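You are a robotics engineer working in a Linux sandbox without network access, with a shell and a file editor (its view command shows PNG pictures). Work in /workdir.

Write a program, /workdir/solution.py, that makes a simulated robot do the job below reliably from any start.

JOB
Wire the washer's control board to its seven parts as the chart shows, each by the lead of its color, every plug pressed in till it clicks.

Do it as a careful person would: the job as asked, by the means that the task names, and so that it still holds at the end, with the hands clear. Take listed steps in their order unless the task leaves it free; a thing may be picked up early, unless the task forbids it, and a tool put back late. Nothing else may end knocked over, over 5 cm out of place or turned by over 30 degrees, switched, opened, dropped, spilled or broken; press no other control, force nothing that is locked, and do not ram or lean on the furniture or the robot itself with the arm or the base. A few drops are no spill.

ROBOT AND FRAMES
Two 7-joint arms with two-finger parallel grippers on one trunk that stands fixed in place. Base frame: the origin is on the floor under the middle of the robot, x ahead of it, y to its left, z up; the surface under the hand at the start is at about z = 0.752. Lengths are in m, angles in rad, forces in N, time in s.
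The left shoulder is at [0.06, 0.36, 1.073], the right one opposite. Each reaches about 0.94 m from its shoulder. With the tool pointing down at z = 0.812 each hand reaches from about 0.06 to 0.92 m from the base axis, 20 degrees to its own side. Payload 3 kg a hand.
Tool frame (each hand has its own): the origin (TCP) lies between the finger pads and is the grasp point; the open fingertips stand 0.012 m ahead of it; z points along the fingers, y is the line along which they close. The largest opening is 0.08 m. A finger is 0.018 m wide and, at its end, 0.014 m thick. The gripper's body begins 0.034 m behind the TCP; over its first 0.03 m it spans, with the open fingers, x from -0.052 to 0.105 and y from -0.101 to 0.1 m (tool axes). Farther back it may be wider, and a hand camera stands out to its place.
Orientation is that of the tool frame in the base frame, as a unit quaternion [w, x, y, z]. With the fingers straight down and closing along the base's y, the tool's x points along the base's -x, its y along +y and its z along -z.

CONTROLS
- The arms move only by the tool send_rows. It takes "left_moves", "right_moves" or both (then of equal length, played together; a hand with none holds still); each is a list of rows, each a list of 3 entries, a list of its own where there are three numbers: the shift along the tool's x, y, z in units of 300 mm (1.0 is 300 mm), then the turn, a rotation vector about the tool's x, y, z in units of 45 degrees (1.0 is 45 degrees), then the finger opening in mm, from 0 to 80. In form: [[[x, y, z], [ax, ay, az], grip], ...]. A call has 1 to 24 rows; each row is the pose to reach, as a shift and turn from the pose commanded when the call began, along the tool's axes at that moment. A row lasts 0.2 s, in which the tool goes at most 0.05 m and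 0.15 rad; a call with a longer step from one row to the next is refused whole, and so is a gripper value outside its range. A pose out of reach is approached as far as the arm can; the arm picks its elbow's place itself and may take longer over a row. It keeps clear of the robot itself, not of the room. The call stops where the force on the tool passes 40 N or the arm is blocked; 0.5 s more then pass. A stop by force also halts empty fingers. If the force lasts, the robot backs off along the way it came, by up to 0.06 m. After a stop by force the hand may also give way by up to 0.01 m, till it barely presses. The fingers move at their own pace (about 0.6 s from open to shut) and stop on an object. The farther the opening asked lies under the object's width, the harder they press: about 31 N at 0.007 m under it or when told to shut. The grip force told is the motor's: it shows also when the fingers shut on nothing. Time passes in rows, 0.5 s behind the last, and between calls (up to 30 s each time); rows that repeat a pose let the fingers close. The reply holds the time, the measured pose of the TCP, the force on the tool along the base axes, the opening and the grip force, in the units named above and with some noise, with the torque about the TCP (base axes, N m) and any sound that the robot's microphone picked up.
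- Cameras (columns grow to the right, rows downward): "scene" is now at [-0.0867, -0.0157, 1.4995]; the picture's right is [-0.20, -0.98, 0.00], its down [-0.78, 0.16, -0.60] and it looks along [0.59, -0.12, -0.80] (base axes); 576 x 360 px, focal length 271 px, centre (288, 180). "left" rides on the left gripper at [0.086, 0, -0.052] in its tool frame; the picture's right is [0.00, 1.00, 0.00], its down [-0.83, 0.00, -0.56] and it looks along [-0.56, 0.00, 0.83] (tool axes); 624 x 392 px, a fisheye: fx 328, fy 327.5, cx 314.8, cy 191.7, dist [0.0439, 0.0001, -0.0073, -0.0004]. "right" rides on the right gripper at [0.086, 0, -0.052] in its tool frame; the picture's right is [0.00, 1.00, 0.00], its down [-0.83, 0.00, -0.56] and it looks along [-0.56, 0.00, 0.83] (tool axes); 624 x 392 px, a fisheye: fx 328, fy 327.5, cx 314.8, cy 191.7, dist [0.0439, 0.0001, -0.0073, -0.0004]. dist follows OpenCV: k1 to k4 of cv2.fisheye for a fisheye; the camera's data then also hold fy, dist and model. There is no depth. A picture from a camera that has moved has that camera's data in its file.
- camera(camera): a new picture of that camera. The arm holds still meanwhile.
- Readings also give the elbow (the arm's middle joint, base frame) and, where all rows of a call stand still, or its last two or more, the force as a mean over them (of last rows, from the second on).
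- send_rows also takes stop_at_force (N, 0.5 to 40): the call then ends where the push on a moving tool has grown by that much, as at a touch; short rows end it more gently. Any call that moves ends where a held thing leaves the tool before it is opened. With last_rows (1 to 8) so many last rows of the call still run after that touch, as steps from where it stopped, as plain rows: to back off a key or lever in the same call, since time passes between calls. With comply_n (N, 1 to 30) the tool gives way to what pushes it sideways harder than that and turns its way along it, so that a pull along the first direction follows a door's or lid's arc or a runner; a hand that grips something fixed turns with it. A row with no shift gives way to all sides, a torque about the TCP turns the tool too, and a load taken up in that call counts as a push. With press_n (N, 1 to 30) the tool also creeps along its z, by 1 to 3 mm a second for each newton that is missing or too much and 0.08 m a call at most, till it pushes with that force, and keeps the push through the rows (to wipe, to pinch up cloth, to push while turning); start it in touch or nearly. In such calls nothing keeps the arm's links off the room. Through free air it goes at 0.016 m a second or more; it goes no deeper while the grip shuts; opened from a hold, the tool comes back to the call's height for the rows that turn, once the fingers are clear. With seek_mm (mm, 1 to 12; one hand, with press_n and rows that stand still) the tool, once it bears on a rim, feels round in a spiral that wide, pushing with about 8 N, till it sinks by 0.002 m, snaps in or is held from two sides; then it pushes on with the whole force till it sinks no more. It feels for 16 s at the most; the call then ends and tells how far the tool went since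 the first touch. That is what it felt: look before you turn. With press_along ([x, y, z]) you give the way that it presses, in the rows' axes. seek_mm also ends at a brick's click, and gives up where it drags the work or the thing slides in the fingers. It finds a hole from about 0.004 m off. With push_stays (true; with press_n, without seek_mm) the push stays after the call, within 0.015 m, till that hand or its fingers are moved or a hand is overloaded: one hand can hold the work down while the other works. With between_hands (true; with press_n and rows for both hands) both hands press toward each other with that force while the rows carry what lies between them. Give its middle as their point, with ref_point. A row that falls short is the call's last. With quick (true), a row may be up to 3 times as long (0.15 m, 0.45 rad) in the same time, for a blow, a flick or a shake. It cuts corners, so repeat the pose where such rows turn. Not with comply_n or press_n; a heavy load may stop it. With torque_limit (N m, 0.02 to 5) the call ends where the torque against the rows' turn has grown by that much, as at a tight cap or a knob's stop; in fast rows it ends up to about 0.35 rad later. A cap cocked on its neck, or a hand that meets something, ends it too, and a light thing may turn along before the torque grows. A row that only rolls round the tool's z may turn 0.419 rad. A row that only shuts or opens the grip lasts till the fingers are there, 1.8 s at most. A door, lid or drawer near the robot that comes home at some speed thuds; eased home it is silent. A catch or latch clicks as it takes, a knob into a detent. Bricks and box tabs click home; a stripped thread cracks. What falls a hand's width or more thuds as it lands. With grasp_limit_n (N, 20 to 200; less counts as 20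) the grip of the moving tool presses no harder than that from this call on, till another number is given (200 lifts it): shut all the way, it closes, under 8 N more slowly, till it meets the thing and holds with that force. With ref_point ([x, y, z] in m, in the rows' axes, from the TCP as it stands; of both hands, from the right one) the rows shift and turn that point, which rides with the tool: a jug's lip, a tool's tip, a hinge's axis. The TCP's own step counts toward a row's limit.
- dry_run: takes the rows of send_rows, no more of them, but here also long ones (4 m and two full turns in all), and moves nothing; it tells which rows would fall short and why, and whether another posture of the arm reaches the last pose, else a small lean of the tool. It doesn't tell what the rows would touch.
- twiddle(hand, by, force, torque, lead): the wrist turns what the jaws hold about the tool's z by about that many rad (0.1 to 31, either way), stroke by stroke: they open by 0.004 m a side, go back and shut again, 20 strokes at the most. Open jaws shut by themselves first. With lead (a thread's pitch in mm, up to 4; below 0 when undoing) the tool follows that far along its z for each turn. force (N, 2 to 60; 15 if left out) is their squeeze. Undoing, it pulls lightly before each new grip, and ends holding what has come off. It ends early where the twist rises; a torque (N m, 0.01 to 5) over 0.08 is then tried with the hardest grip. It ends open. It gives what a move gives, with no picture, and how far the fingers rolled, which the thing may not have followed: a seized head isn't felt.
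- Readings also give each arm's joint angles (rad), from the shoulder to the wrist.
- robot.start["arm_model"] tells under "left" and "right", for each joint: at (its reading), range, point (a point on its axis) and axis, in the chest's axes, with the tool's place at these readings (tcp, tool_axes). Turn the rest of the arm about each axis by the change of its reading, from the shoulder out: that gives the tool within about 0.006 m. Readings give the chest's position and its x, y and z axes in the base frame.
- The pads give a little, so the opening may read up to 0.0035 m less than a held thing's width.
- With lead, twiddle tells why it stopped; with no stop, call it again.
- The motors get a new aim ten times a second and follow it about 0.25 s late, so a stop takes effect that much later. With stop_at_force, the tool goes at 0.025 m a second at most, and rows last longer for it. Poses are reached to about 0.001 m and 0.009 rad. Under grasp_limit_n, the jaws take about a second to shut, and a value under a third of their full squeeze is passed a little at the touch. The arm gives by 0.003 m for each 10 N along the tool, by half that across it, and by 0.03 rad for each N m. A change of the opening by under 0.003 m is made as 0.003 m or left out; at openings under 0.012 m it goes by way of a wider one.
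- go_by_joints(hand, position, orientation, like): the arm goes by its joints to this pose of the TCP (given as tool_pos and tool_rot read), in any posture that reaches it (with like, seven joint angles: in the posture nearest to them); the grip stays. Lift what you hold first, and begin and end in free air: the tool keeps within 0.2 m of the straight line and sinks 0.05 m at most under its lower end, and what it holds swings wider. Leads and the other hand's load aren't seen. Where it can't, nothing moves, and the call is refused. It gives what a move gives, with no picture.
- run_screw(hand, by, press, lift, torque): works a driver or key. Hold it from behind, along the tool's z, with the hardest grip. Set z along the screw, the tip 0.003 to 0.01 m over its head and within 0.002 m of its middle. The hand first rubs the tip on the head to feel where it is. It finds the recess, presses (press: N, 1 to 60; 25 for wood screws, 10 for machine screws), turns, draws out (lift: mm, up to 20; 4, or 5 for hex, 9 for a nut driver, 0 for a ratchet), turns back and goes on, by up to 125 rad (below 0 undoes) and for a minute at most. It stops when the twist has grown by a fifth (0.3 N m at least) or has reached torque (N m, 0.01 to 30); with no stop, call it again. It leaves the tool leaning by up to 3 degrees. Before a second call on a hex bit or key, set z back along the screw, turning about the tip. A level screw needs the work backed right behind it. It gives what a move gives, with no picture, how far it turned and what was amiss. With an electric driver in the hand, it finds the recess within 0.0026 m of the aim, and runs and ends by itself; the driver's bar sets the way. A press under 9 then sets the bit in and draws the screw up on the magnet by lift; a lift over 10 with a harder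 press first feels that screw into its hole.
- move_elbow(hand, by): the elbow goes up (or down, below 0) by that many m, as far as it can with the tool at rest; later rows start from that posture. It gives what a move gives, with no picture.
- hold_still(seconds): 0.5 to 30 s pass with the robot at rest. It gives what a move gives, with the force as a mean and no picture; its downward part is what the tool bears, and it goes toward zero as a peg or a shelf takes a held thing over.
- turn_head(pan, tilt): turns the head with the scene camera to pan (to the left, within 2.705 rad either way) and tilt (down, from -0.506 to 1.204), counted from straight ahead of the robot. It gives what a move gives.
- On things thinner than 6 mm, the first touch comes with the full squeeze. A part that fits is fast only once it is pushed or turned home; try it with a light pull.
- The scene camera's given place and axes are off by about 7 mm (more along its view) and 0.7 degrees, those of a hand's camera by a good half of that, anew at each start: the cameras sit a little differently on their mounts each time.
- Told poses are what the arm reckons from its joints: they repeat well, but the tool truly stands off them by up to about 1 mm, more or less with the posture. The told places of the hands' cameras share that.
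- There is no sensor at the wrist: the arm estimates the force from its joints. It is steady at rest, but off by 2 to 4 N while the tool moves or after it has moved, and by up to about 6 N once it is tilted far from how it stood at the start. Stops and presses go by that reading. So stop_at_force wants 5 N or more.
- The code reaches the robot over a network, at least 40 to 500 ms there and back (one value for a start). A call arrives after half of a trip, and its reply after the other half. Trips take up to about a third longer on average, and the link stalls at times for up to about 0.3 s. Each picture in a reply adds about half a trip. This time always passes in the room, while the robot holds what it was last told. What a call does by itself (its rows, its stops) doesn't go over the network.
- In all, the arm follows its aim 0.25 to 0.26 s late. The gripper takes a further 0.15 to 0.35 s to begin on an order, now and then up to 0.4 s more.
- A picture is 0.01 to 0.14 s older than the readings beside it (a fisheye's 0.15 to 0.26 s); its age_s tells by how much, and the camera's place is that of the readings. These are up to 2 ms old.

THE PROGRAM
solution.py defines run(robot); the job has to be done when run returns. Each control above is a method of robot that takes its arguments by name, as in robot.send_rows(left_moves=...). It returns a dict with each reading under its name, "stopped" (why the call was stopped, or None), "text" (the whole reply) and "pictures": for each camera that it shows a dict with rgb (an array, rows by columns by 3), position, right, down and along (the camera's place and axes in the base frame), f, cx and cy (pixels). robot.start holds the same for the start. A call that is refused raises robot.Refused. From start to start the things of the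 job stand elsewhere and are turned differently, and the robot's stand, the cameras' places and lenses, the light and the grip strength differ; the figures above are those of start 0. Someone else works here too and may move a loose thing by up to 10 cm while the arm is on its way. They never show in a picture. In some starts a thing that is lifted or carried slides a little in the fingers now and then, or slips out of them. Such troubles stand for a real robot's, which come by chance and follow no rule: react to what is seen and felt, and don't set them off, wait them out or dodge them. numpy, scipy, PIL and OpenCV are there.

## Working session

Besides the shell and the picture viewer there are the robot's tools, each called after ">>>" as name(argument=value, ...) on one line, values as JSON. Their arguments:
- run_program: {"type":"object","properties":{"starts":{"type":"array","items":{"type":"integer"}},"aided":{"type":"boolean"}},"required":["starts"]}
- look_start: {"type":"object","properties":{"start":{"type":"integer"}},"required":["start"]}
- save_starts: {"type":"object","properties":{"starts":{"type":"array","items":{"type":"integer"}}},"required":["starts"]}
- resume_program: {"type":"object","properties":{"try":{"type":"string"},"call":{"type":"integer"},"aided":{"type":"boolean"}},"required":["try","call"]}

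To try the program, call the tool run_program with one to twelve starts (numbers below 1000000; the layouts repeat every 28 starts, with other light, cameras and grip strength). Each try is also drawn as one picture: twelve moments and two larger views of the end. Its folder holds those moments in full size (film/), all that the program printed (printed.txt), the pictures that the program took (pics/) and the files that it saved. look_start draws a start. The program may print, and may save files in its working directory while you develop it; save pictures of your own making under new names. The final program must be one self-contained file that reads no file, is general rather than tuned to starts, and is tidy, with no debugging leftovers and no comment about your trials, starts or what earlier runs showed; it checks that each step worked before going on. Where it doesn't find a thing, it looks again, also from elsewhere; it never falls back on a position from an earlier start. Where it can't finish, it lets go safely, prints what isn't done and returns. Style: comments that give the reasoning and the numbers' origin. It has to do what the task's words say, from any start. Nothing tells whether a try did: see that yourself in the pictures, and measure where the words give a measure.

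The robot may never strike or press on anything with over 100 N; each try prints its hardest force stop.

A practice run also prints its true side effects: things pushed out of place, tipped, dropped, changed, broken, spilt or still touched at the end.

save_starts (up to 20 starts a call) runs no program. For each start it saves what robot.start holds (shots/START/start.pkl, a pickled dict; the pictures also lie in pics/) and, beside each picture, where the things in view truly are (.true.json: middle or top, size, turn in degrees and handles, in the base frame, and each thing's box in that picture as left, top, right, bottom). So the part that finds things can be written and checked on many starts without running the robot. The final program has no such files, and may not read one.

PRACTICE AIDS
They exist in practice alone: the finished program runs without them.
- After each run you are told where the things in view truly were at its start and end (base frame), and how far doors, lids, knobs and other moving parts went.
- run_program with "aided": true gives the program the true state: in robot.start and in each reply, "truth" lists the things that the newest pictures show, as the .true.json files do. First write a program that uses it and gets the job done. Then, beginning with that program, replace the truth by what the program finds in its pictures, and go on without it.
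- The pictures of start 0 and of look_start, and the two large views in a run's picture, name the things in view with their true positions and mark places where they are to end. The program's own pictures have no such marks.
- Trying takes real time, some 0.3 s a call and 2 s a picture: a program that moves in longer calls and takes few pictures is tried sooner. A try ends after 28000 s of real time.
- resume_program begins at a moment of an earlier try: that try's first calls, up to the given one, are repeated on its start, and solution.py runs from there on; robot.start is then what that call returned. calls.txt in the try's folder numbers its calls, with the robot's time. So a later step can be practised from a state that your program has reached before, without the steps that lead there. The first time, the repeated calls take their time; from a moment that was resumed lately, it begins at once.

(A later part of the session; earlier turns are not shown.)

```bash
cd /workdir; cat src/62_table*
```

```text
    # ------------------------------------------------------------------------ off the table

    def on_bare_table(self, point):
        """The table's edge is 0.16 m before the board, the parts hide 0.04 m behind the plate, and
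        the chart's stand is 0.4 m wide."""
        u, v, _ = self.panel.local(point)
        x, y, _ = self.chart.local(point)
        return u > -0.15 and not (on_plate(u, v) or on_plate(u - 0.04, v) or (-0.04 < x < 0.4 and abs(y) < 0.2))

    def look_down(self, hand, target, distance):
        """From as steeply above as the arm reaches (0.55 m from the shoulder it must begin to lean),
        and from farther off where the chart is in the way."""
        rig = self.rig
        far = np.linalg.norm((target - rig.arms[hand].points[0])[:2])
        turned = self.panel.yaw, np.clip(-25 + 150 * (far - 0.55), -25, 15)
        at, count = between(hand, rig.pose(hand), rig.viewpoint(hand, target, distance, *turned), 0.02)
        if not all(self.clears_chart(at((k + 1) / count)) for k in range(count)):
            rig.park(hand)
            distance = 0.42
        return rig.view(hand, target, distance, *turned)

    def lying_near(self, hand, u, v):
        """The plugs of the loose leads that lie round (u, v), as (cost, colour, parameters), the
        best first. Cheap are those that drag nothing along and have room for the fingers."""
        panel = self.panel
        target, span = panel.world([u, v, 0]), np.arange(-0.34, 0.34, 0.001)
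        picture = self.look_down(hand, target, 0.42)
        found = {}
        for colour in self.loose_leads():
            ends = [values for values in lying_plugs(picture, colour, panel, target[0] + span, target[1] + span)
                    if self.on_bare_table(np.r_[values[:2], panel.table])][:2]
            if ends:
                found[colour] = np.array(ends)
        outline = np.array([[0, y, z] for y in (-0.008, 0, 0.008) for z in np.linspace(-BODY_LENGTH, NOSE_LENGTH, 6)])
        plate = level_grid(span[::5], span[::5], 0.0)
        outlines = [panel.lying(end[None]).first().point(outline) for ends in found.values() for end in ends]
        self.taken = np.concatenate(outlines + [panel.world(plate[on_plate(plate[..., 0], plate[..., 1])])])
        choices = []
        for colour, ends in found.items():
            tangled = [0] * len(ends)
            if len(found) > 1:          # a lead lies in a U whose middle is 85 mm behind its plugs
                plugs = panel.lying(ends)
                picture = self.look_down(hand, (plugs.place - 0.085 * plugs.axes[..., 2]).mean(0), 0.24)
                tangled = tangles(picture, colour, panel, ends, set(found) - {colour})
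            for values, tangle in zip(ends, tangled):
                crowding = ramp(self.crowding(values)[0], -0.002, 0.004)
                variety = 2 * self.tries[colour] * self.random.random()     # so that a failed pick is not just repeated
                choices.append((tangle + 1.5 * crowding + variety, colour, values))
        return sorted(choices, key=lambda choice: choice[0])

    def crowding(self, values):
        """How deep something reaches into the fingers' room beside this lying plug, and from which side.
        The open fingers take up 27 mm to each side and, at a slant, 19 mm each way along the body."""
        _, y, z = self.panel.lying(values[None]).first().inverse().point(self.taken).T
        depth = np.where(abs(y) > 0.009, np.minimum(0.027 - abs(y), 0.019 - abs(z + 0.016)), -1)
        return depth.max(), np.sign(y[depth.argmax()])

    def plan_grasp(self, hand, choices):
        """The best plug with a way to take it: (colour, parameters, the tool's pose in the plug's
        frame, held as for gripped()), or None. The slanted grip is the one that can be straightened;
        any other costs a change of hands. A lean about the plug's axis gains reach."""
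        ways = [(0.1 * (lean != 0), lean, 45, 0) for lean in (0, 12, -12)]
        ways += [(0.7 + abs(slant - 90) / 200 + abs(lean) / 100, lean, slant, flip)
                 for lean in (0, 14, -14) for slant in (90, 65, 112) for flip in (0, np.pi)]
        plans = [(cost + way[0], colour, values, way[1:]) for cost, colour, values in choices for way in ways]
        for _, colour, values, (lean, slant, flip) in sorted(plans, key=lambda plan: plan[0]):
            held = in_hand(slant, 0.0075 + abs(lean) / 5000)        # keeps the lower fingertip off the table
            hold = spun(hand_for(Pose(np.zeros(3), turn(rad(lean) * Z)), held), flip * Z)
            grasp = self.panel.lying(values[None]).first() @ hold
            if self.has_room(grasp) and self.rig.reaches(hand, [grasp.shifted(Z * 0.15), grasp]):
                return colour, values, hold, held if slant == 45 else None
        return None

    def take(self, hand, colour, values, hold):
        """Grips a lying plug after a close look at it."""
        rig = self.rig
        grasp = self.panel.lying(values[None]).first() @ hold
        rig.grip[hand] = 44
        rig.move(**{hand: [grasp.shifted(Z * 0.15), grasp.shifted(Z * 0.055)]})
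        picture, spread = rig.look(hand), np.array([0.003, 0.003, 0.1])
        plug, score, _ = fit_plug([(picture, likeness(picture, colour))], self.panel.lying, values, spread)
        if score < 0.45:
            raise Trouble("the plug is no longer where it was")
        grasp, (depth, side) = plug @ hold, self.crowding(values)
        rig.grip[hand] = 23         # 3.5 mm to each side of the body: a wider hand would meet its neighbours
        rig.move(**{hand: [grasp.shifted(Z * 0.04), grasp.shifted(Z * 0.022)]})
        # Every other try goes down even in a crowd, since a neighbour may give way.
        if (depth > 0.004 and self.tries[colour] % 2) or rig.feel(hand, grasp, 8) > 0.005:
            self.draw_aside(hand, plug, grasp, -side if depth > -0.005 else self.random.choice([-1, 1]))
            raise Trouble("something lies in the fingers' way")
        if not self.shut_on_body(hand):
            rig.set_grip(hand, 40)
            raise Trouble("the fingers did not close on the plug alone")

    def draw_aside(self, hand, plug, grasp, side):
        """Draws a lying plug to that side by its cable, beside which the fingers have more room."""
        rig, (_, across, along) = self.rig, plug.axes.T
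        grasp = grasp.shifted(-0.03 * along)        # the fingers end behind the neighbour's boot
        shift = 0.025 * side * across - 0.015 * along
        if not self.on_bare_table(plug.place + 1.5 * shift):
            shift = -0.04 * along
        rig.grip[hand] = 13
        rig.move(**{hand: [rig.pose(hand).shifted(Z * 0.01), grasp.shifted(Z * 0.025)]})
        rig.feel(hand, grasp, 8)
        rig.set_grip(hand, 0)
        rig.feel(hand, rig.pose(hand).shifted(shift + 0.004 * Z), 8)
        rig.set_grip(hand, 16)

    def pick(self, hand, colour, values, hold, held):
        """Takes a lying plug and lifts its lead clear of the others."""
        rig = self.rig
        self.tries[colour] += 1
        self.take(hand, colour, values, hold)
        self.held[hand] = held
        # A cable that lay across this one ends up on the shoulder of the hanging plug, on the side
        # where its nose was. So the plug is lifted just off the table where the U's bend was, and
        # carried on that way, out from under it; but never toward the table's near edge.
        start = rig.pose(hand).place
        out = unit(np.array([max(-np.cos(values[2]), 0), -np.sin(values[2]), 0]))
        upright = attitude(SIDE[hand] * 60, -15)

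        def over(by, height, axes=upright):
            return rig.arms[hand].within_reach(Pose(np.r_[(start + by * out)[:2], self.panel.table + height], axes))

        rig.move(0.025, **{hand: [over(0.05, 0.14, rig.pose(hand).axes), over(0.09, 0.25), over(0.09, 0.355)]})
        rig.move(0.02, **{hand: [over(0.2, 0.36)]})
        rig.move(0.03, **{hand: [over(0.12, 0.46)]})

    def lay_down(self, hand):
        """Lays the hanging lead out on the table, from beside the panel outward, and lets it go."""
        rig, side = self.rig, SIDE[hand]
        u = min(self.random.uniform(0, 0.15), 0.62 - self.panel.origin[0])
        # The lower plug lands when the hand is 0.3 m up; from there the hand draws the cable out.
        # The fingers close along that way: across it, one end of the cable would wrap round a finger.
        path = [Pose(self.panel.world([u, side * v, height]), attitude(0, 0))
                for v, height in ((0.31, 0.5), (0.3, 0.3), (0.35, 0.17), (0.41, 0.1))]
        rig.move(0.025, **{hand: path})
        rig.feel(hand, path[-1].shifted([0, side * 0.02, -0.045]), 8)       # a plug may stand under the fingers
        self.release(hand, 36)
        rig.move(**{hand: [path[-1].shifted([0, side * 0.02, 0.06])]})

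    def grasp_cable(self, hand, colour, cable, others):
        """A pose and an opening for gripping a cable, best where it runs straight and alone; or None."""
        ways = []
        for point in self.random.permutation(cable)[:200]:
            near = np.linalg.norm(cable - point, axis=1)
            middle = cable[near < 0.008].mean(0)
            spreads, axes = np.linalg.eigh(np.cov(np.r_[cable[near < 0.02], [point]][:, :2].T))
            # 40 mm of a straight cable spread by 11 mm along it and 1 mm across. Black lettering and
            # shadows are shorter and wider; in colour, what is wider is a bend or a cable that lies double.
            across, along = np.sqrt(abs(spreads))
            if along < 0.008 or across > (0.002 if colour == "black" else 0.005):
                continue
            # The blurred rim of a cable may pass for another colour, but with fewer points.
            if (np.linalg.norm(others - point, axis=1) < 0.008).sum() > (near < 0.008).sum():
                continue
            gap = np.linalg.norm((others - middle)[:, :2], axis=1).min(initial=0.03)
            place, heading = middle + 0.009 * Z, np.degrees(np.arctan2(axes[1, 1], axes[0, 1]))
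            # Between the rows the hand fits only lengthwise, so it may have to stand far askew to the cable.
            for askew, opening in ((0, 20), (20, 21), (-20, 21), (40, 30), (-40, 30), (62, 58), (-62, 58)):
                cost = opening / 10 + 300 * across - 100 * gap
                ways += [(cost + self.random.random(), (place, heading + askew + flip, pitch), opening)
                         for flip in (0, 180) for pitch in (0, -15)]
        grasps = ((Pose(place, attitude(yaw, pitch)), opening)
                  for _, (place, yaw, pitch), opening in sorted(ways, key=lambda way: way[0]))
        for grasp, opening in islice((way for way in grasps if self.has_room(way[0], 0.004)), 40):
            if self.rig.reaches(hand, [grasp.shifted(Z * 0.15), grasp]):
                return grasp.shifted(-0.004 * Z), opening
        return None

    def find_cable(self, hand, colour, anywhere):
        """Looks over the panel, and with anywhere also beside it, for a place to grip this cable."""
        for aside in (0, 0.17) if anywhere else (0,):
            pictures = self.view_panel(hand, VIEWS[:3], aside)
            if aside:
                cables = {c: lying_cable(pictures, self.panel, c) for c in COLOURS}
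            else:
                # The three views stand in one line along the rows; a flatter one tells the height of
                # a cable that runs that way too.
                pictures += self.view_panel(hand, [(0.08, 0.11, 0.33, 0, -3)])
                cables = {c: cable_points(pictures, self.bare[hand], self.panel, c) for c in COLOURS}
            cable = cables.pop(colour)
            u, v, _ = self.panel.local(cable).T
            if anywhere or on_plate(u, v).sum() > 100:      # 1 cm of cable gives some 200 points
                usable = (u > -0.16) & (u < 0.28)           # from the table's edge to before the chart
                way = self.grasp_cable(hand, colour, cable[usable], np.concatenate(list(cables.values())))
                if way:
                    return way
        return None

    def fetch(self, hand, colour, anywhere):
        """Moves a lead whose plugs cannot be taken where they lie to the bare table, by its cable.
        False if this hand finds nothing to take hold of."""
        rig, way = self.rig, self.find_cable(hand, colour, anywhere)
        if not way:
            return False
        grasp, rig.grip[hand] = way
        rig.move(**{hand: [grasp.shifted(Z * 0.15), grasp.shifted(Z * 0.03)]})
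        try:
            if rig.feel(hand, grasp, 6) > 0.01:
                raise Trouble("something lies in the fingers' way")
            rig.set_grip(hand, 0)
            if not 0.0008 < rig.width(hand) < 0.009:        # a cable reads 2 mm, and may lie double
                raise Trouble("the cable was missed")
            if rig.feel(hand, rig.arms[hand].within_reach(grasp.shifted(Z * 0.3)), 6) > 0.02:
                rig.feel(hand, grasp, 6)
                raise Trouble("the cable does not come freely")
            self.lay_down(hand)
        finally:
            self.release(hand, 26)
        return True
```

```bash
cd /workdir; cat src/35_chart* src/40_plug* src/45_arm*
```

```text
# ---------------------------------------------------------------------------- the chart

def read_chart(picture, panel):
    """Returns {colour: (board socket, part socket)} and the chart's frame, or None.

    The chart is a map of the panel: its green band is the board and its boxes are the parts,
    both in the panel's order. The band measures 0.382 by 0.066 m and its upper edge lies
    0.075 m over the table; the sheet leans back by 30 degrees and its lines are 0.13 m tall."""
    def on_sheet(places, left, up):
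        """Points of the sheet, for each place (x, y, yaw) of the band's upper edge."""
        local = np.stack([up * np.sin(rad(30)), left, 0.075 + up * np.cos(rad(30))], -1)
        return local @ turn(places[:, 2:] * Z).transpose(0, 2, 1) + np.insert(places[:, None, :2], 2, panel.table, -1)

    left, up = (g.ravel() for g in np.meshgrid(np.arange(-0.225, 0.226, 0.01), np.arange(-0.085, 0.026, 0.01)))
    sign = np.where((abs(left) < 0.191) & (up < 0) & (up > -0.066), 1.0, -1.0)
    green = cv2.blur(likeness(picture, "board"), (7, 7))
    place = search(lambda places, _: picture.at(on_sheet(places, left, up), green) @ sign,
                   [*panel.world([0.33, 0, 0])[:2], 0], [0.05, 0.07, 0.25], 25)

    maps = [likeness(picture, colour, vivid=1.4) for colour in COLOURS]     # print is paler than plastic
    rows = []
    # The lines cross in the middle, so each is read at its two ends: at the band and at the boxes.
    for pitch, heights in ((0.05, (0.008, 0.012, 0.016)), (0.056, (0.11, 0.115, 0.12, 0.125))):
        middles = pitch * (3 - np.arange(7))
        slot, up, across = np.meshgrid(middles, heights, np.linspace(-0.018, 0.018, 37), indexing="ij")
        windows = on_sheet(place[None], (slot + across).ravel(), up.ravel()).reshape(slot.shape + (3,))
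        score = np.array([picture.at(windows, m).max(2).mean(1) for m in maps])
        _, slots = linear_sum_assignment(-score)
        # Six clear lines settle the seventh, which a bright picture may bleach.
        if np.sort(score[np.arange(7), slots])[1] < 0.4:
            return None
        rows.append(slots)
    wiring = {colour: (int(rows[0][k]), 7 + int(rows[1][k])) for k, colour in enumerate(COLOURS)}
    return wiring, Panel(*place[:2], panel.table, place[2])


# ---------------------------------------------------------------------------- plugs

class Pose:
    """A place and axes in space; or many of them, stacked along the first index."""

    def __init__(self, place, axes):
        self.place, self.axes = np.asarray(place, float), np.asarray(axes, float)

    def __matmul__(self, inner):
        return Pose(self.place + (self.axes @ inner.place[..., None])[..., 0], self.axes @ inner.axes)

    def inverse(self):
        return Pose(-self.place @ self.axes, self.axes.T)

    def point(self, local):
        return self.place + np.asarray(local, float) @ self.axes.T

    def shifted(self, by):
        return Pose(self.place + by, self.axes)

    def first(self):
        return Pose(self.place[0], self.axes[0])


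def plug_edges():
    """Points along the coloured edges of a plug, as arrays: the point, the normals of the two
    faces that meet there, the radius of the rounding and the length that the point stands for."""
    rows, rounding = [], 0.0008
    half, middle = np.array([BODY, BODY, BODY_LENGTH]) / 2 - rounding, -Z * BODY_LENGTH / 2
    for a, b, along in ((X, Y, Z), (Y, Z, X), (Z, X, Y)):
        for n, m in ((a, b), (a, -b), (-a, b), (-a, -b)):
            rows += [(middle + (n + m + along * t) * half, n, m, rounding, along @ half / 2)
                     for t in (-0.8, -0.3, 0.3, 0.8)]
    for n, m in ((X, Y), (X, -Y), (-X, Y), (-X, -Y)):       # the boot, and the cable's straight start
        rows += [(-Z * (BODY_LENGTH + back), n, m, radius, 0.004)
                 for back, radius in ((0.002, 0.003), (0.006, 0.0025), (0.011, 0.0017))]
    return [np.array(column) for column in zip(*rows)]


EDGES = plug_edges()


def outline_score(views, plugs, width):
    """For each of many plug poses: how well its outline has the colour inside and not outside,
    from 0 to 1. views are pairs of a picture and its likeness; width is the tolerance in m."""
    points, n, m, radius, length = EDGES
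    total = 0.0
    for picture, like in views:
        sight = ((picture.place - plugs.place)[:, None] @ plugs.axes) - points
        k, e = np.nonzero(((sight * n).sum(-1) > 0) != ((sight * m).sum(-1) > 0))      # on the outline
        distance = np.linalg.norm(sight[k, e], axis=-1)
        out = np.cross(np.cross(n, m)[e], sight[k, e]) / distance[:, None]
        weight = np.linalg.norm(out, axis=-1) * length[e]
        out = unit(out * np.sign((out * (n + m)[e]).sum(-1, keepdims=True)))
        # Under 1.5 pixels the lens's blur decides, not the tolerance.
        step = np.maximum(width, 1.5 * distance / picture.focal[0])
        offsets = radius[e, None] + np.array([-1, -0.4, 0.4, 1]) * step[:, None]
        offsets = np.where(radius[e, None] > 0.001, np.maximum(offsets, 0), offsets)   # stay within the thin boot
        local = points[e, None] + offsets[..., None] * out[:, None]
        probes = plugs.place[k, None] + local @ plugs.axes[k].transpose(0, 2, 1)
        contrast = picture.at(probes, like) @ [0.5, 0.5, -0.5, -0.5]
        total = total + np.bincount(k, weight * contrast) / np.bincount(k, weight)
    return total / len(views)


def fit_plug(views, poses, start, spread, trust=0.0):
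    """The best of the poses(parameters) near start, as (pose, score, parameters). With trust,
    parameters one spread from the start have to score that much better."""
    def score(values, done):
        penalty = trust * np.square((values - start) / spread).sum(-1)
        return outline_score(views, poses(values), 0.005 * 0.16 ** done) - penalty

    best = search(score, start, spread, 14, 150)[None]
    return poses(best).first(), outline_score(views, poses(best), 0.003)[0], best[0]


def loose(values):
    """Plugs in any pose, by the body's middle, the roll and the lean (about x and y) from nose down."""
    axes = turn(np.insert(values[:, 4:], 2, 0, 1)) @ turn(values[:, 3:4] * Z) @ attitude(0, 0)
    return Pose(values[:, :3] + axes[..., 2] * BODY_LENGTH / 2, axes)


def gripped(values):
    """Plugs between the pads, in the tool frame: x and z of the front face, and the slant."""
    return Pose(np.insert(values[:, :2], 1, 0, 1), turn(values[:, 2:] * Y))


LOOSE_SPREAD = np.array([0.003, 0.003, 0.003, 0.3, 0.15, 0.15])


def loose_plug(views, places):
    """The plug whose body shows in all views near one of these places, as fit_plug gives it."""
    def blobs(picture, like):
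        size = int(0.014 * picture.focal[0] / np.linalg.norm(places.mean(0) - picture.place))
        return picture.at(places, cv2.blur(like, (size, size)) - 0.7 * cv2.blur(like, (3 * size, 3 * size)))

    middle = places[np.min([blobs(*view) for view in views], 0).argmax()]
    # A body's outline is much alike from several sides, so the fit starts from all round.
    headings = rad(np.arange(0, 360, 45))
    leans = [(0, 0)] + [(lean * np.cos(a), lean * np.sin(a)) for lean in (0.75, 1.45) for a in headings]
    fits = [fit_plug(views, loose, np.r_[middle, roll, lean], LOOSE_SPREAD) for lean in leans for roll in rad([0, 45])]
    return max(fits, key=lambda fit: fit[1] - (fit[0].axes[2, 2] > 0))      # a hanging nose does not point up


def lying_plugs(picture, colour, panel, xs, ys):
    """The plugs of this colour that lie within the grid xs, ys (1 mm apart), best first."""
    like, grid = likeness(picture, colour), level_grid(xs, ys, panel.table + 0.01)
    seen = picture.at(grid, like) * picture.shows(grid)
    # A body fills a 13 mm square, which no cable does, and leaves most of a 41 mm square free.
    blobs = cv2.blur(seen, (13, 13)) - np.maximum(cv2.blur(seen, (41, 41)) - 0.3, 0) * 2
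    found = []
    for _ in range(6):
        i, j = np.unravel_index(blobs.argmax(), blobs.shape)
        if blobs[i, j] < 0.55:
            break
        near = np.s_[max(i - 14, 0):i + 15, max(j - 14, 0):j + 15]
        x, y, _ = np.average(grid[near].reshape(-1, 3), 0, np.maximum(blobs[near] - 0.5, 0).ravel())
        blobs[near] = 0
        headings = np.array([[x, y, a] for a in rad(np.arange(0, 360, 10))])
        start = headings[outline_score([(picture, like)], panel.lying(headings), 0.004).argmax()]
        fits = [fit_plug([(picture, like)], panel.lying, start + [0, 0, flip], [0.002, 0.002, 0.15])
                for flip in (0, np.pi)]
        _, score, values = max(fits, key=lambda fit: fit[1])
        if score > 0.45 and all(np.linalg.norm(values[:2] - other[:2]) > 0.012 for _, other in found):
            found.append((score, values))
    return [values for _, values in sorted(found, key=lambda plug: -plug[0])]


def tangles(picture, colour, panel, ends, others):
    """How badly lifting each of a lead's lying plugs would drag the other leads along.

    0: nothing lies on this lead. 1: from this end, the cable passes over another before it dives
    under one, so lifting undoes half of their clasp. 2: it dives first, and would wind the other
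    round itself. A cable that dives shows as two pieces in the picture."""
    step, corner = 0.0005, np.mean([end[:2] for end in ends], 0) - 0.2
    grid = level_grid(corner[0] + step * np.arange(800), corner[1] + step * np.arange(800), panel.table + 0.003)

    def pieces(of):
        mask = (picture.at(grid, cable_likeness(picture, of)) > 0.4) & picture.shows(grid)
        _, labels, stats, _ = cv2.connectedComponentsWithStats(np.uint8(mask))
        return labels * (stats[labels, cv2.CC_STAT_AREA] > 200)     # under 14 mm of cable is noise

    labels = pieces(colour)
    own = [labels[i - 8:i + 8, j - 8:j + 8].max()
           for i, j in (np.clip((end[:2] - corner) / step, 8, 792).astype(int) for end in ends)]
    if len(own) == 2 and own[0] == own[1] > 0:
        return [0, 0]
    theirs = [pieces(other) for other in others]
    beside = [cv2.dilate(np.uint8(labels == piece), np.ones((7, 7))) > 0 for piece in own]
    return [1 if any(len(set(other[near]) - {0}) > 1 for other in theirs) else 2 for near in beside]


def strands(picture, colour):
    """An image that is 1 on cables of this colour, but not within a finger's breadth of their plugs.
    Seen from 0.3 m, a pixel is a millimetre: a cable is 4 wide and a plug 16."""
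    like = cable_likeness(picture, colour)
    plugs = cv2.erode(likeness(picture, colour), np.ones((9, 9)))
    return cv2.morphologyEx(like, cv2.MORPH_TOPHAT, np.ones((9, 9))) * (cv2.dilate(plugs, np.ones((41, 41))) < 0.5)


def hangs_from(plug, pictures, colour):
    """Whether a cable of this colour hangs over the plug: then it shows at all heights just under it."""
    span = np.arange(-0.04, 0.04, 0.002)
    points = plug.place + np.array([level_grid(span, span, z) for z in np.arange(-0.07, 0, 0.005)])
    seen = np.min([p.at(points, strands(p, colour)) for p in pictures], 0) > 0.5
    return seen.any((1, 2)).mean() > 0.7


def cable_points(pictures, bare, panel, colour):
    """Points in space at which all the pictures show a cable of this colour. The panel has lettering
    and parts in the leads' colours; its bare pictures from the same places rule them out."""
    thin = [strands(picture, colour) for picture in pictures]
    pixels = np.argwhere(thin[0] > 0.5)[:, ::-1]
    points = np.concatenate([pictures[0].at_height(pixels, z) for z in panel.origin[2] + np.arange(0, 0.11, 0.0015)])
    if len(points) == 0:
        return points
    seen = np.min([p.at(points, t) * p.shows(points) for p, t in zip(pictures, thin)], 0) > 0.5
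    fixed = np.max([p.at(points, cv2.dilate(cable_likeness(p, colour), np.ones((5, 5)))) for p in bare], 0) > 0.25
    u, v, _ = panel.local(points).T
    return points[seen & (~fixed | (abs(v) > 0.24) | (u < -0.065))]


def lying_cable(pictures, panel, colour):
    """The same for the table beside the plate. With the height known, one of the pictures may show
    the cable only faintly, as it does from afar."""
    grid = level_grid(np.arange(-0.15, 0.28, 0.001), np.arange(-0.6, 0.6, 0.001), 0.002)
    points = panel.world(grid[abs(grid[..., 1]) > 0.24])
    if colour == "black":           # shadows look black too, and reach 8 mm from the other leads
        for p in pictures:
            coloured = np.max([cable_likeness(p, other) for other in COLOURS if other != colour], 0)
            points = points[p.at(points, cv2.dilate(cv2.blur(coloured, (3, 3)), np.ones((17, 17)))) < 0.5]
    seen = np.sort([p.at(points, strands(p, colour)) * p.shows(points) for p in pictures], 0)
    return points[(seen[0] > 0.05) & (seen[1] > 0.4)]


# ---------------------------------------------------------------------------- the arms

# Points on the outside of a hand, tool frame: its body, the box on its back, the camera, the
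# fingertips and the wrist.
HAND_POINTS = np.array([[x, y, z] for x in (-0.03, 0.03) for y in (-0.1, -0.05, 0, 0.05, 0.1) for z in (-0.034, -0.1)]
                       + [[-0.055, 0, -0.06], [0.105, -0.02, -0.034], [0.105, 0.02, -0.034], [0.105, 0, -0.075]]
                       + [[0, -0.03, 0.012], [0, 0.03, 0.012]]
                       + [[x, y, z] for x in (-0.055, 0.055) for y in (-0.055, 0.055) for z in (-0.15, -0.25)])
# The same as boxes from corner to corner: the body, the camera with the box, and the fingers.
HAND_BOXES = np.array([[[-0.033, -0.102, -0.25], [0.033, 0.102, -0.034]],
                       [[-0.053, -0.025, -0.25], [0.105, 0.025, -0.034]],
                       [[-0.01, -0.028, -0.034], [0.01, 0.028, 0.012]]])
# The room, measured from the panel's origin. A wall stands 0.76 m to the left and other work as far
# to the right. The wall's window has a sill at the shoulder's height, whose nearest corner is SILL.
ROOM, SILL = 0.725, np.array([-0.41, 0.635])


class Arm:
    """An arm's kinematics. Rows turn the joints by the least that does it and let the elbow drift,
    blind to the room; so each move is foreseen, and the elbow is swung first where that helps.
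    Postures are rows of seven joint angles."""

    def __init__(self, start, hand):
        model, chest = start["arm_model"][hand], Pose(start["chest position"], np.transpose(start["chest axes"]))
        self.at, (self.low, self.high) = np.array(model["at"]), np.transpose(model["range"])
        self.low[3] = 0.5           # the elbow is straight at 0.47
        self.points, self.axes = chest.point(model["point"]), unit(np.array(model["axis"]) @ chest.axes.T)
        self.tool = chest @ Pose(model["tcp"], np.transpose(model["tool_axes"]))
        self.side = SIDE[hand]
        # How far the arm may go to its side, and the sill's corner. Till the panel is found, the
        # room is taken to be the narrowest in which the robot can stand.
        self.limit, self.sill = 0.58, np.array([0.0, 0.48])

    def within_reach(self, pose):
        """The pose, drawn in at its height as far as needed. By the model, the wrist (0.21 m behind
        the TCP) gets 0.76 m from the shoulder in every attitude, and needs 0.17 m to its side."""
        wrist = pose.point([0, 0, -0.21])
        out = wrist - self.side * max(self.side * wrist[1] + 0.17 - self.limit, 0) * Y - self.points[0]
        out[:2] *= min(np.sqrt(0.76 ** 2 - out[2] ** 2) / np.linalg.norm(out[:2]), 1)
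        return pose.shifted(self.points[0] + out - wrist)

    def links(self, postures):
        """The tool's poses, and the joints' points and axes."""
        turns = turn(((postures - self.at)[..., None] * self.axes).reshape(-1, 3)).reshape(-1, 7, 3, 3)
        moved, points, axes = Pose(np.zeros(3), np.eye(3)), [], []
        for k in range(7):
            moved = moved @ Pose(self.points[k] - turns[:, k] @ self.points[k], turns[:, k])
            points.append(moved.place + moved.axes @ self.points[k])
            axes.append(moved.axes @ self.axes[k])
        return moved @ self.tool, np.stack(points, 1), np.stack(axes, 1)

    def toward(self, postures, goal, wish=0.0):
        """The postures that reach goal and differ least from postures + wish, and their strain:
        0 at ease, 1 more where the goal is missed, and 1 for each mm that the arm is too far out."""
        for _ in range(3):
            tool, points, axes = self.links(postures)
            # A turn counts like a shift at 0.3 m from its axis.
            miss = np.c_[goal.place - tool.place, 0.3 * turn_vector(goal.axes @ tool.axes.transpose(0, 2, 1))]
            effect = np.concatenate([np.cross(axes, tool.place[:, None] - points), 0.3 * axes], -1)
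            wish = wish + np.zeros_like(postures)
            rest = miss[..., None] - effect.transpose(0, 2, 1) @ wish[..., None]
            damped = effect.transpose(0, 2, 1) @ effect + 1e-4 * np.eye(6)
            step = wish + (effect @ np.linalg.solve(damped, rest))[..., 0]
            postures, wish = np.clip(postures + np.clip(step, -0.4, 0.4), self.low, self.high), 0.0
        # The housings of elbow and wrist are drums, 0.13 m thick, that reach 0.13 m along their axes.
        drums = self.side * points[:, [3, 5], 1] + 0.065 * abs(axes[:, [3, 5], 1]) + 0.065
        out = np.maximum(drums.max(1), (self.side * goal.point(HAND_POINTS)[:, 1]).max()) - self.limit
        # The shoulder's housing ends in a ball of 0.065 m radius, which keeps 0.01 m from the sill.
        ball = (points[:, 1] + 0.075 * axes[:, 1])[:, :2]
        out = np.maximum(out, 0.075 - np.linalg.norm(np.maximum((ball - self.sill) * [1, -1], 0), axis=1))
        # Uneasy are an arm near the room, a joint near its end, and an elbow that sinks toward the table.
        spare = np.minimum(postures - self.low, self.high - postures).min(1)
        uneasy = 0.4 * ramp(out, -0.04, 0) + 0.3 * ramp(spare, 0.3, 0) + 2 * ramp(points[:, 3, 2], 1.1, 0.95)
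        return postures, ramp(np.linalg.norm(miss, axis=1), 0.001, 0.005) + 1000 * np.maximum(out, 0) + uneasy

    def plan(self, posture, poses):
        """For a move through poses: (the postures of the swing before it, the last posture, the strain)."""
        tool, points, axes = self.links(posture[None])
        effect = np.c_[np.cross(axes[0], tool.place - points[0]), axes[0]]
        swing, wish = [np.array([posture, posture])], np.linalg.svd(effect.T)[2][6] * [[1], [-1]]
        for _ in range(12):
            swing.append(self.toward(swing[-1], tool.first(), 0.15 * wish)[0])
            wish = unit(swing[-1] - swing[-2])
        swing = np.array(swing)
        postures, at_start = self.toward(swing.reshape(-1, 7), tool.first())
        strain = np.maximum.accumulate(at_start.reshape(-1, 2)).ravel()
        for pose in poses:
            postures, there = self.toward(postures, pose)
            strain = np.maximum(strain, there)
        # Shoulder or wrist flip over, into a narrow range, where joints 1 and 3, or 5, pass a right angle.
        flipping = (0.1 * (postures[:, [0, 2]] ** 2).sum(1) + ramp(abs(postures[:, 4]), 1.6, 2.8)
                    + 0.5 * ramp(postures[:, 5], 0.4, -0.4))
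        steps = np.arange(len(postures)) // 2
        best = np.argmin(strain + there + flipping + 0.1 * (steps > 0) + 0.01 * steps)
        # In a strait, only what is worse than the present posture counts: the arm may always get out.
        present = at_start[0] if at_start[0] > 0.7 else 0
        return swing[1:steps[best] + 1, best % 2], postures[best], strain[best] - present
```

```bash
cd /workdir; cat src/50_rig* src/60_job*
```

```text
# ---------------------------------------------------------------------------- the robot

CAMERA_PLACE, CAMERA_AXIS = np.array([0.086, 0, -0.052]), np.array([-0.56, 0, 0.83])     # tool frame
POSTURE = [0.0, -0.5, 0.0, 2.5, 0.0, 1.15, 0.0]      # joint angles of a parked arm, the elbow up
PARKED = 0.42                                        # the x of a parked hand, in the middle of its reach


class Trouble(Exception):
    """A step did not work out. The caller looks at what the hands hold and goes on from there."""


def between(hand, start, end, step):
    """The pose at each share of the way from start to end, and how many rows of that step it takes.
    Lean and roll go evenly, the roll counted from the middle of the last joint's range, so that the
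    hand turns the way round that it can."""
    middle, ends = attitude(-SIDE[hand] * 45, 0), []
    for pose in (start, end):
        along = middle.T @ pose.axes[:, 2]
        lean = unit(np.cross(Z, along)) * np.arccos(np.clip(along[2], -1, 1))
        ends.append(np.r_[pose.place, lean, turn_vector(turn(-lean) @ middle.T @ pose.axes)[2]])

    def at(share):
        v = ends[0] + share * (ends[1] - ends[0])
        return Pose(v[:3], middle @ turn(v[3:6]) @ turn(v[6] * Z))

    far, swing = 8 * np.max([apart(at(k / 8), at((k + 1) / 8)) for k in range(8)], 0)
    return at, int(max(far / step, swing / 0.14)) + 1       # a row may turn by 0.15 rad


def apart(a, b):
    """The distance and the angle between two poses."""
    return np.linalg.norm(a.place - b.place), np.linalg.norm(turn_vector(a.axes @ b.axes.T))


def row_to(start, pose, grip):
    """A row of send_rows, which counts in units of 0.3 m and 45 degrees."""
    step = start.inverse() @ pose
    return [(step.place / 0.3).tolist(), (turn_vector(step.axes) / rad(45)).tolist(), float(grip)]


class Rig:
    """The robot, with its newest readings and its cameras' corrections."""

    def __init__(self, robot):
        self.robot, self.reading = robot, robot.start
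        self.grip = {hand: min(80.0, 1000 * self.width(hand)) for hand in HANDS}
        self.arms = {hand: Arm(robot.start, hand) for hand in HANDS}
        self.mount = {hand: np.zeros(6) for hand in HANDS}
        self.white = {hand: np.ones(3) for hand in HANDS}
        self.over_table = PARKED    # an x that is well over the table, once the panel is found
        self.popped = False         # a plug was heard to leave its socket
        self.bumps = 0              # how often an arm has touched the room

    def call(self, control, **arguments):
        try:
            self.reading = getattr(self.robot, control)(**arguments)
        except self.robot.Refused as refusal:
            raise Trouble(f"{control} was refused: {refusal}")
        self.popped |= self.heard("pop")
        self.bumps += "leant on" in self.reading["text"]
        return self.reading

    def heard(self, sound):
        return sound in str(self.reading.get("heard"))

    def pose(self, hand):
        turned = Rotation.from_quat(np.roll(self.reading[hand + "_tool_rot"], -1))
        return Pose(self.reading[hand + "_tool_pos"], turned.as_matrix())

    def width(self, hand):
        return self.reading[hand + "_grip_width"]

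    def look(self, hand):
        picture = Picture(self.robot.camera(camera=hand)["pictures"][hand], self.mount[hand], self.white[hand])
        if self.width(hand) > 0.03:
            picture.hide_pads(self.pose(hand), self.width(hand))
        return picture

    def foresee(self, hand, path):
        """Arm.plan for each leg of a path."""
        posture = np.array(self.reading[hand + "_joint angles"])
        for leg in zip([self.pose(hand)] + path, path):
            at, count = between(hand, *leg, 0.04)
            swing, posture, strain = self.arms[hand].plan(posture, [at((k + 1) / count) for k in range(count)])
            yield swing, strain

    def reaches(self, hand, path):
        return all(strain < 1 for _, strain in self.foresee(hand, path))

    def set_posture(self, hand, pose, like):
        """Takes the hand to pose, with the joints as near to like as may be; returns why it stopped, or None."""
        with suppress(Trouble):         # refused, nothing moves; the move that follows is checked anyway
            return self.call("go_by_joints", hand=hand, position=pose.place.tolist(), like=list(like),
                             orientation=np.roll(Rotation.from_matrix(pose.axes).as_quat(), 1).tolist())["stopped"]
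        return None

    def play(self, goals, step=0.045, **options):
        """Moves the hands together to their goals, by step a row; returns why it stopped, or None."""
        ways = {hand: between(hand, self.pose(hand), goal, step) for hand, goal in goals.items()}
        for hand, goal in goals.items():
            far, turning = apart(self.pose(hand), goal)
            if far > 0.035 or turning > 0.2:
                (swing, strain), = self.foresee(hand, [goal])
                if strain > 5:
                    return f"the {hand} arm has no room for this move"
                for posture in swing[::-2][::-1]:       # in steps of 0.3 rad, the tool stays within 3 mm
                    if self.set_posture(hand, ways[hand][0](0), posture):
                        break
        count = max(count for _, count in ways.values())
        shares = np.r_[np.arange(1, count + 1) / count, 1]      # the last pose twice, to settle before a picture
        # 20 rows turn by less than half a turn, so each call's rotation vectors are unambiguous.
        for first in range(0, len(shares), 20):
            rows = {hand: [at(share) for share in shares[first:first + 20]] for hand, (at, _) in ways.items()}
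            moves = {hand + "_moves": [row_to(self.pose(hand), pose, self.grip[hand]) for pose in rows[hand]]
                     for hand in rows}
            if self.call("send_rows", **moves, **options)["stopped"]:
                return self.reading["stopped"]
            for hand in rows:
                far, turning = apart(self.pose(hand), rows[hand][-1])
                if far > 0.003 + step / 3 or turning > 0.1:     # a call may end a third of a row behind
                    return f"the {hand} hand fell short by {far:.3f} m and {turning:.2f} rad"
        return None

    def move(self, step=0.045, **paths):
        """Moves the hands through their lists of poses, of which only the last must be in reach."""
        for goals in zip(*paths.values()):
            stopped = self.play(dict(zip(paths, goals)), step)
            if self.reading["stopped"]:
                break
        if stopped:
            raise Trouble(stopped)

    def feel(self, hand, goal, force, enough=0.002):
        """Goes to goal or till the hand meets that force, and returns the way that is left.
        The force's estimate may stop it in free air, so it goes on as long as that gains way."""
        # A stop takes 0.25 s: downward, at 10 mm/s, the hand goes 2.5 mm on, which adds about 10 N.
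        step, left = 0.002 if goal.place[2] < self.pose(hand).place[2] else 0.005, np.inf
        while True:
            stopped = self.play({hand: goal}, step, stop_at_force=force)
            before, left = left, apart(self.pose(hand), goal)[0]
            if not stopped or left < enough or left > before - 0.003:
                return left

    def set_grip(self, hand, opening):
        self.grip[hand] = opening
        self.call("send_rows", **{hand + "_moves": [[[0, 0, 0], [0, 0, 0], opening]] * 2})

    def viewpoint(self, hand, target, distance, yaw, pitch):
        axes = attitude(yaw, pitch)
        return self.arms[hand].within_reach(Pose(target - axes @ (CAMERA_PLACE + distance * CAMERA_AXIS), axes))

    def view(self, hand, target, distance, yaw, pitch):
        """Points the hand's camera at target from that distance, and takes a picture. If the arm
        falls short, the view serves all the same, since the picture tells its camera's place."""
        self.play({hand: self.viewpoint(hand, target, distance, yaw, pitch)})
        return self.look(hand)

    def park(self, *hands):
        """Up and out to the hand's own side, where it is in nobody's way. A shut hand stays over
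        the table, so that a lead that slips from it does not fall to the floor."""
        for hand in hands:
            now, x = self.pose(hand), PARKED if self.grip[hand] else self.over_table
            home = Pose([x, SIDE[hand] * min(0.46, self.arms[hand].limit - 0.2), 1.12], attitude(0, 0))
            if now.place[2] < 1.02:
                self.play({hand: self.arms[hand].within_reach(Pose(np.r_[now.place[:2], 1.04], now.axes))})
            if self.play({hand: home}) or np.abs(self.reading[hand + "_joint angles"])[[0, 2, 4]].max() > 1.6:
                self.set_posture(hand, home, POSTURE)


# ---------------------------------------------------------------------------- the job

# The survey's views: the spot looked at (panel frame, y to the hand's own side), distance, yaw and
# pitch. Views that differ in all of these tell a camera's error from the panel's place.
VIEWS = ((0.06, 0.14, 0.34, 0, -20), (0.07, 0.11, 0.31, -70, -10), (0.07, 0.11, 0.31, 70, -10),
         (0.04, 0.05, 0.26, 80, -45), (0.06, -0.08, 0.3, 0, -20), (0.06, 0.05, 0.26, -70, -15),
         (0.02, 0.0, 0.18, 0, 0), (0.14, 0.1, 0.2, 0, 0))


def in_hand(slant, under=0.0):
    """The parameters of gripped() for a plug at that slant, its axis that far under the TCP. With
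    the front face 16 mm beyond the TCP, the fingertips stay 4 mm off the socket."""
    x, _, z = turn(rad(slant) * Y) @ [-under, 0, 0.016]
    return np.array([x, z, rad(slant)])


def hand_for(plug, held):
    """The tool's pose in which a plug that is held like this has that pose."""
    return plug @ gripped(held[None]).first().inverse()


def spun(pose, vector):
    """The pose, turned in its place about its own axes."""
    return Pose(pose.place, pose.axes @ turn(vector))


class Job:
    """What is known of the work, and the steps that do it."""

    def __init__(self, robot):
        self.rig = Rig(robot)
        self.panel = self.chart = self.wiring = None
        self.bare = {}              # per hand, its pictures of the panel without leads
        self.taken = None           # points of the plate and of the plugs that were last seen lying
        self.seated = set()         # the sockets whose plugs have clicked
        self.doubtful = set()       # those of them that may have come loose again
        self.held = {}              # per hand, oldest grip first: as for gripped(), or None if just anyhow
        self.straight = set()       # the hands whose plugs are ready to go in
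        self.tries = Counter()      # how often a colour was picked, or a socket was tried
        self.slips = self.setbacks = 0      # for the report: plugs lost from the fingers, and failed steps
        self.random = np.random.default_rng(0)

    def shut_on_body(self, hand):
        """Shuts the fingers, and tells whether they read a body's 16 mm less the pads' give."""
        self.rig.set_grip(hand, 0)
        return 0.0135 < self.rig.width(hand) < 0.0175

    def has_lost_plug(self, hand):
        """The fingers stay driven shut, so without a plug they close further than its thinnest part allows."""
        return self.rig.width(hand) < 0.006

    def release(self, hand, opening):
        self.rig.set_grip(hand, opening)
        self.held.pop(hand, None)
        self.straight.discard(hand)

    # ------------------------------------------------------------------------ the survey

    def rough_panel(self):
        """The head's camera is too coarse to be sure of the holes; it only tells where to look first."""
        guess, _ = find_panel(Picture(self.rig.robot.camera(camera="scene")["pictures"]["scene"]))
        for x, y in [guess.world([0.06, 0.05, 0])[:2]] + [(x, y) for x in (0.5, 0.7) for y in (0, 0.2, -0.2)]:
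            panel, holes = find_panel(self.rig.view("left", np.array([x, y, TABLE_Z + 0.045]), 0.36, 0, -20))
            if holes > 11:          # lettering and dark parts may mimic many holes, but not nearly all 14
                return panel
        raise Trouble("the panel was not found")

    def view_panel(self, hand, views, aside=0.0):
        side, panel = SIDE[hand], self.panel
        self.rig.grip[hand] = 80
        return [self.rig.view(hand, panel.world([u, side * (v + aside), 0.045]), far, panel.yaw + side * yaw, pitch)
                for u, v, far, yaw, pitch in views]

    def survey(self):
        """Measures the panel and the hand cameras' mounts, and reads the chart."""
        rig = self.rig
        rig.park(*HANDS)
        for aside in (0, -0.05, 0.03):
            self.panel = self.rough_panel()
            for hand in HANDS:
                self.bare[hand] = self.view_panel(hand, VIEWS, aside)
                rig.park(hand)
            fit = calibrate(self.bare, self.panel)
            if fit:
                break
        else:
            raise Trouble("the sockets could not be measured")
        self.panel, rig.mount = fit
        rig.over_table = max(PARKED, self.panel.origin[0] + 0.02)
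        for hand, arm in rig.arms.items():
            arm.limit, arm.sill = ROOM + arm.side * self.panel.origin[1], SILL + self.panel.origin[:2]
            rig.white[hand] = white_of(self.bare[hand][4], self.panel)
            self.bare[hand] = [Picture(view.data, rig.mount[hand], rig.white[hand]) for view in self.bare[hand][:3]]
        behind = self.panel.world([0.3, 0, 0.15])       # the chart stands behind the parts
        for distance, pitch in ((0.36, 25), (0.42, 10), (0.32, 18)):
            for hand in HANDS:
                picture = rig.view(hand, behind, distance, self.panel.yaw - SIDE[hand] * 10, pitch)
                rig.park(hand)
                found = read_chart(picture, self.panel)
                if found:
                    self.wiring, self.chart = found
                    return
        raise Trouble("the chart could not be read")

    def clears_chart(self, pose):
        """The sheet is 0.4 m wide and 0.28 m high and leans back by 30 degrees; 12 mm are kept from it."""
        x, y, height = self.chart.local(pose.point(HAND_POINTS)).T
        return not ((x > 0.58 * height - 0.055) & (x < 0.25) & (abs(y) < 0.215) & (height < 0.29)).any()

    def has_room(self, pose, margin=0.02):
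        """Whether a hand in this pose keeps off the table, the chart, the sockets and their plugs."""
        # A socket with its part is up to 32 mm wide; a seated plug's boot ends 33 mm over it.
        corners = np.array([[x, y, z] for x in (-0.016, 0.016) for y in (-0.016, 0.016) for z in (0, -0.02)])
        boots = self.panel.sockets[list(self.seated)] + 0.033 * Z
        posts = pose.inverse().point(np.concatenate([*(self.panel.sockets[:, None] + corners), boots]))[:, None]
        struck = ((posts > HAND_BOXES[:, 0] - margin) & (posts < HAND_BOXES[:, 1] + margin)).all(-1).any()
        return not struck and self.clears_chart(pose) and self.panel.local(pose.point(HAND_POINTS))[:, 2].min() > -0.004
```

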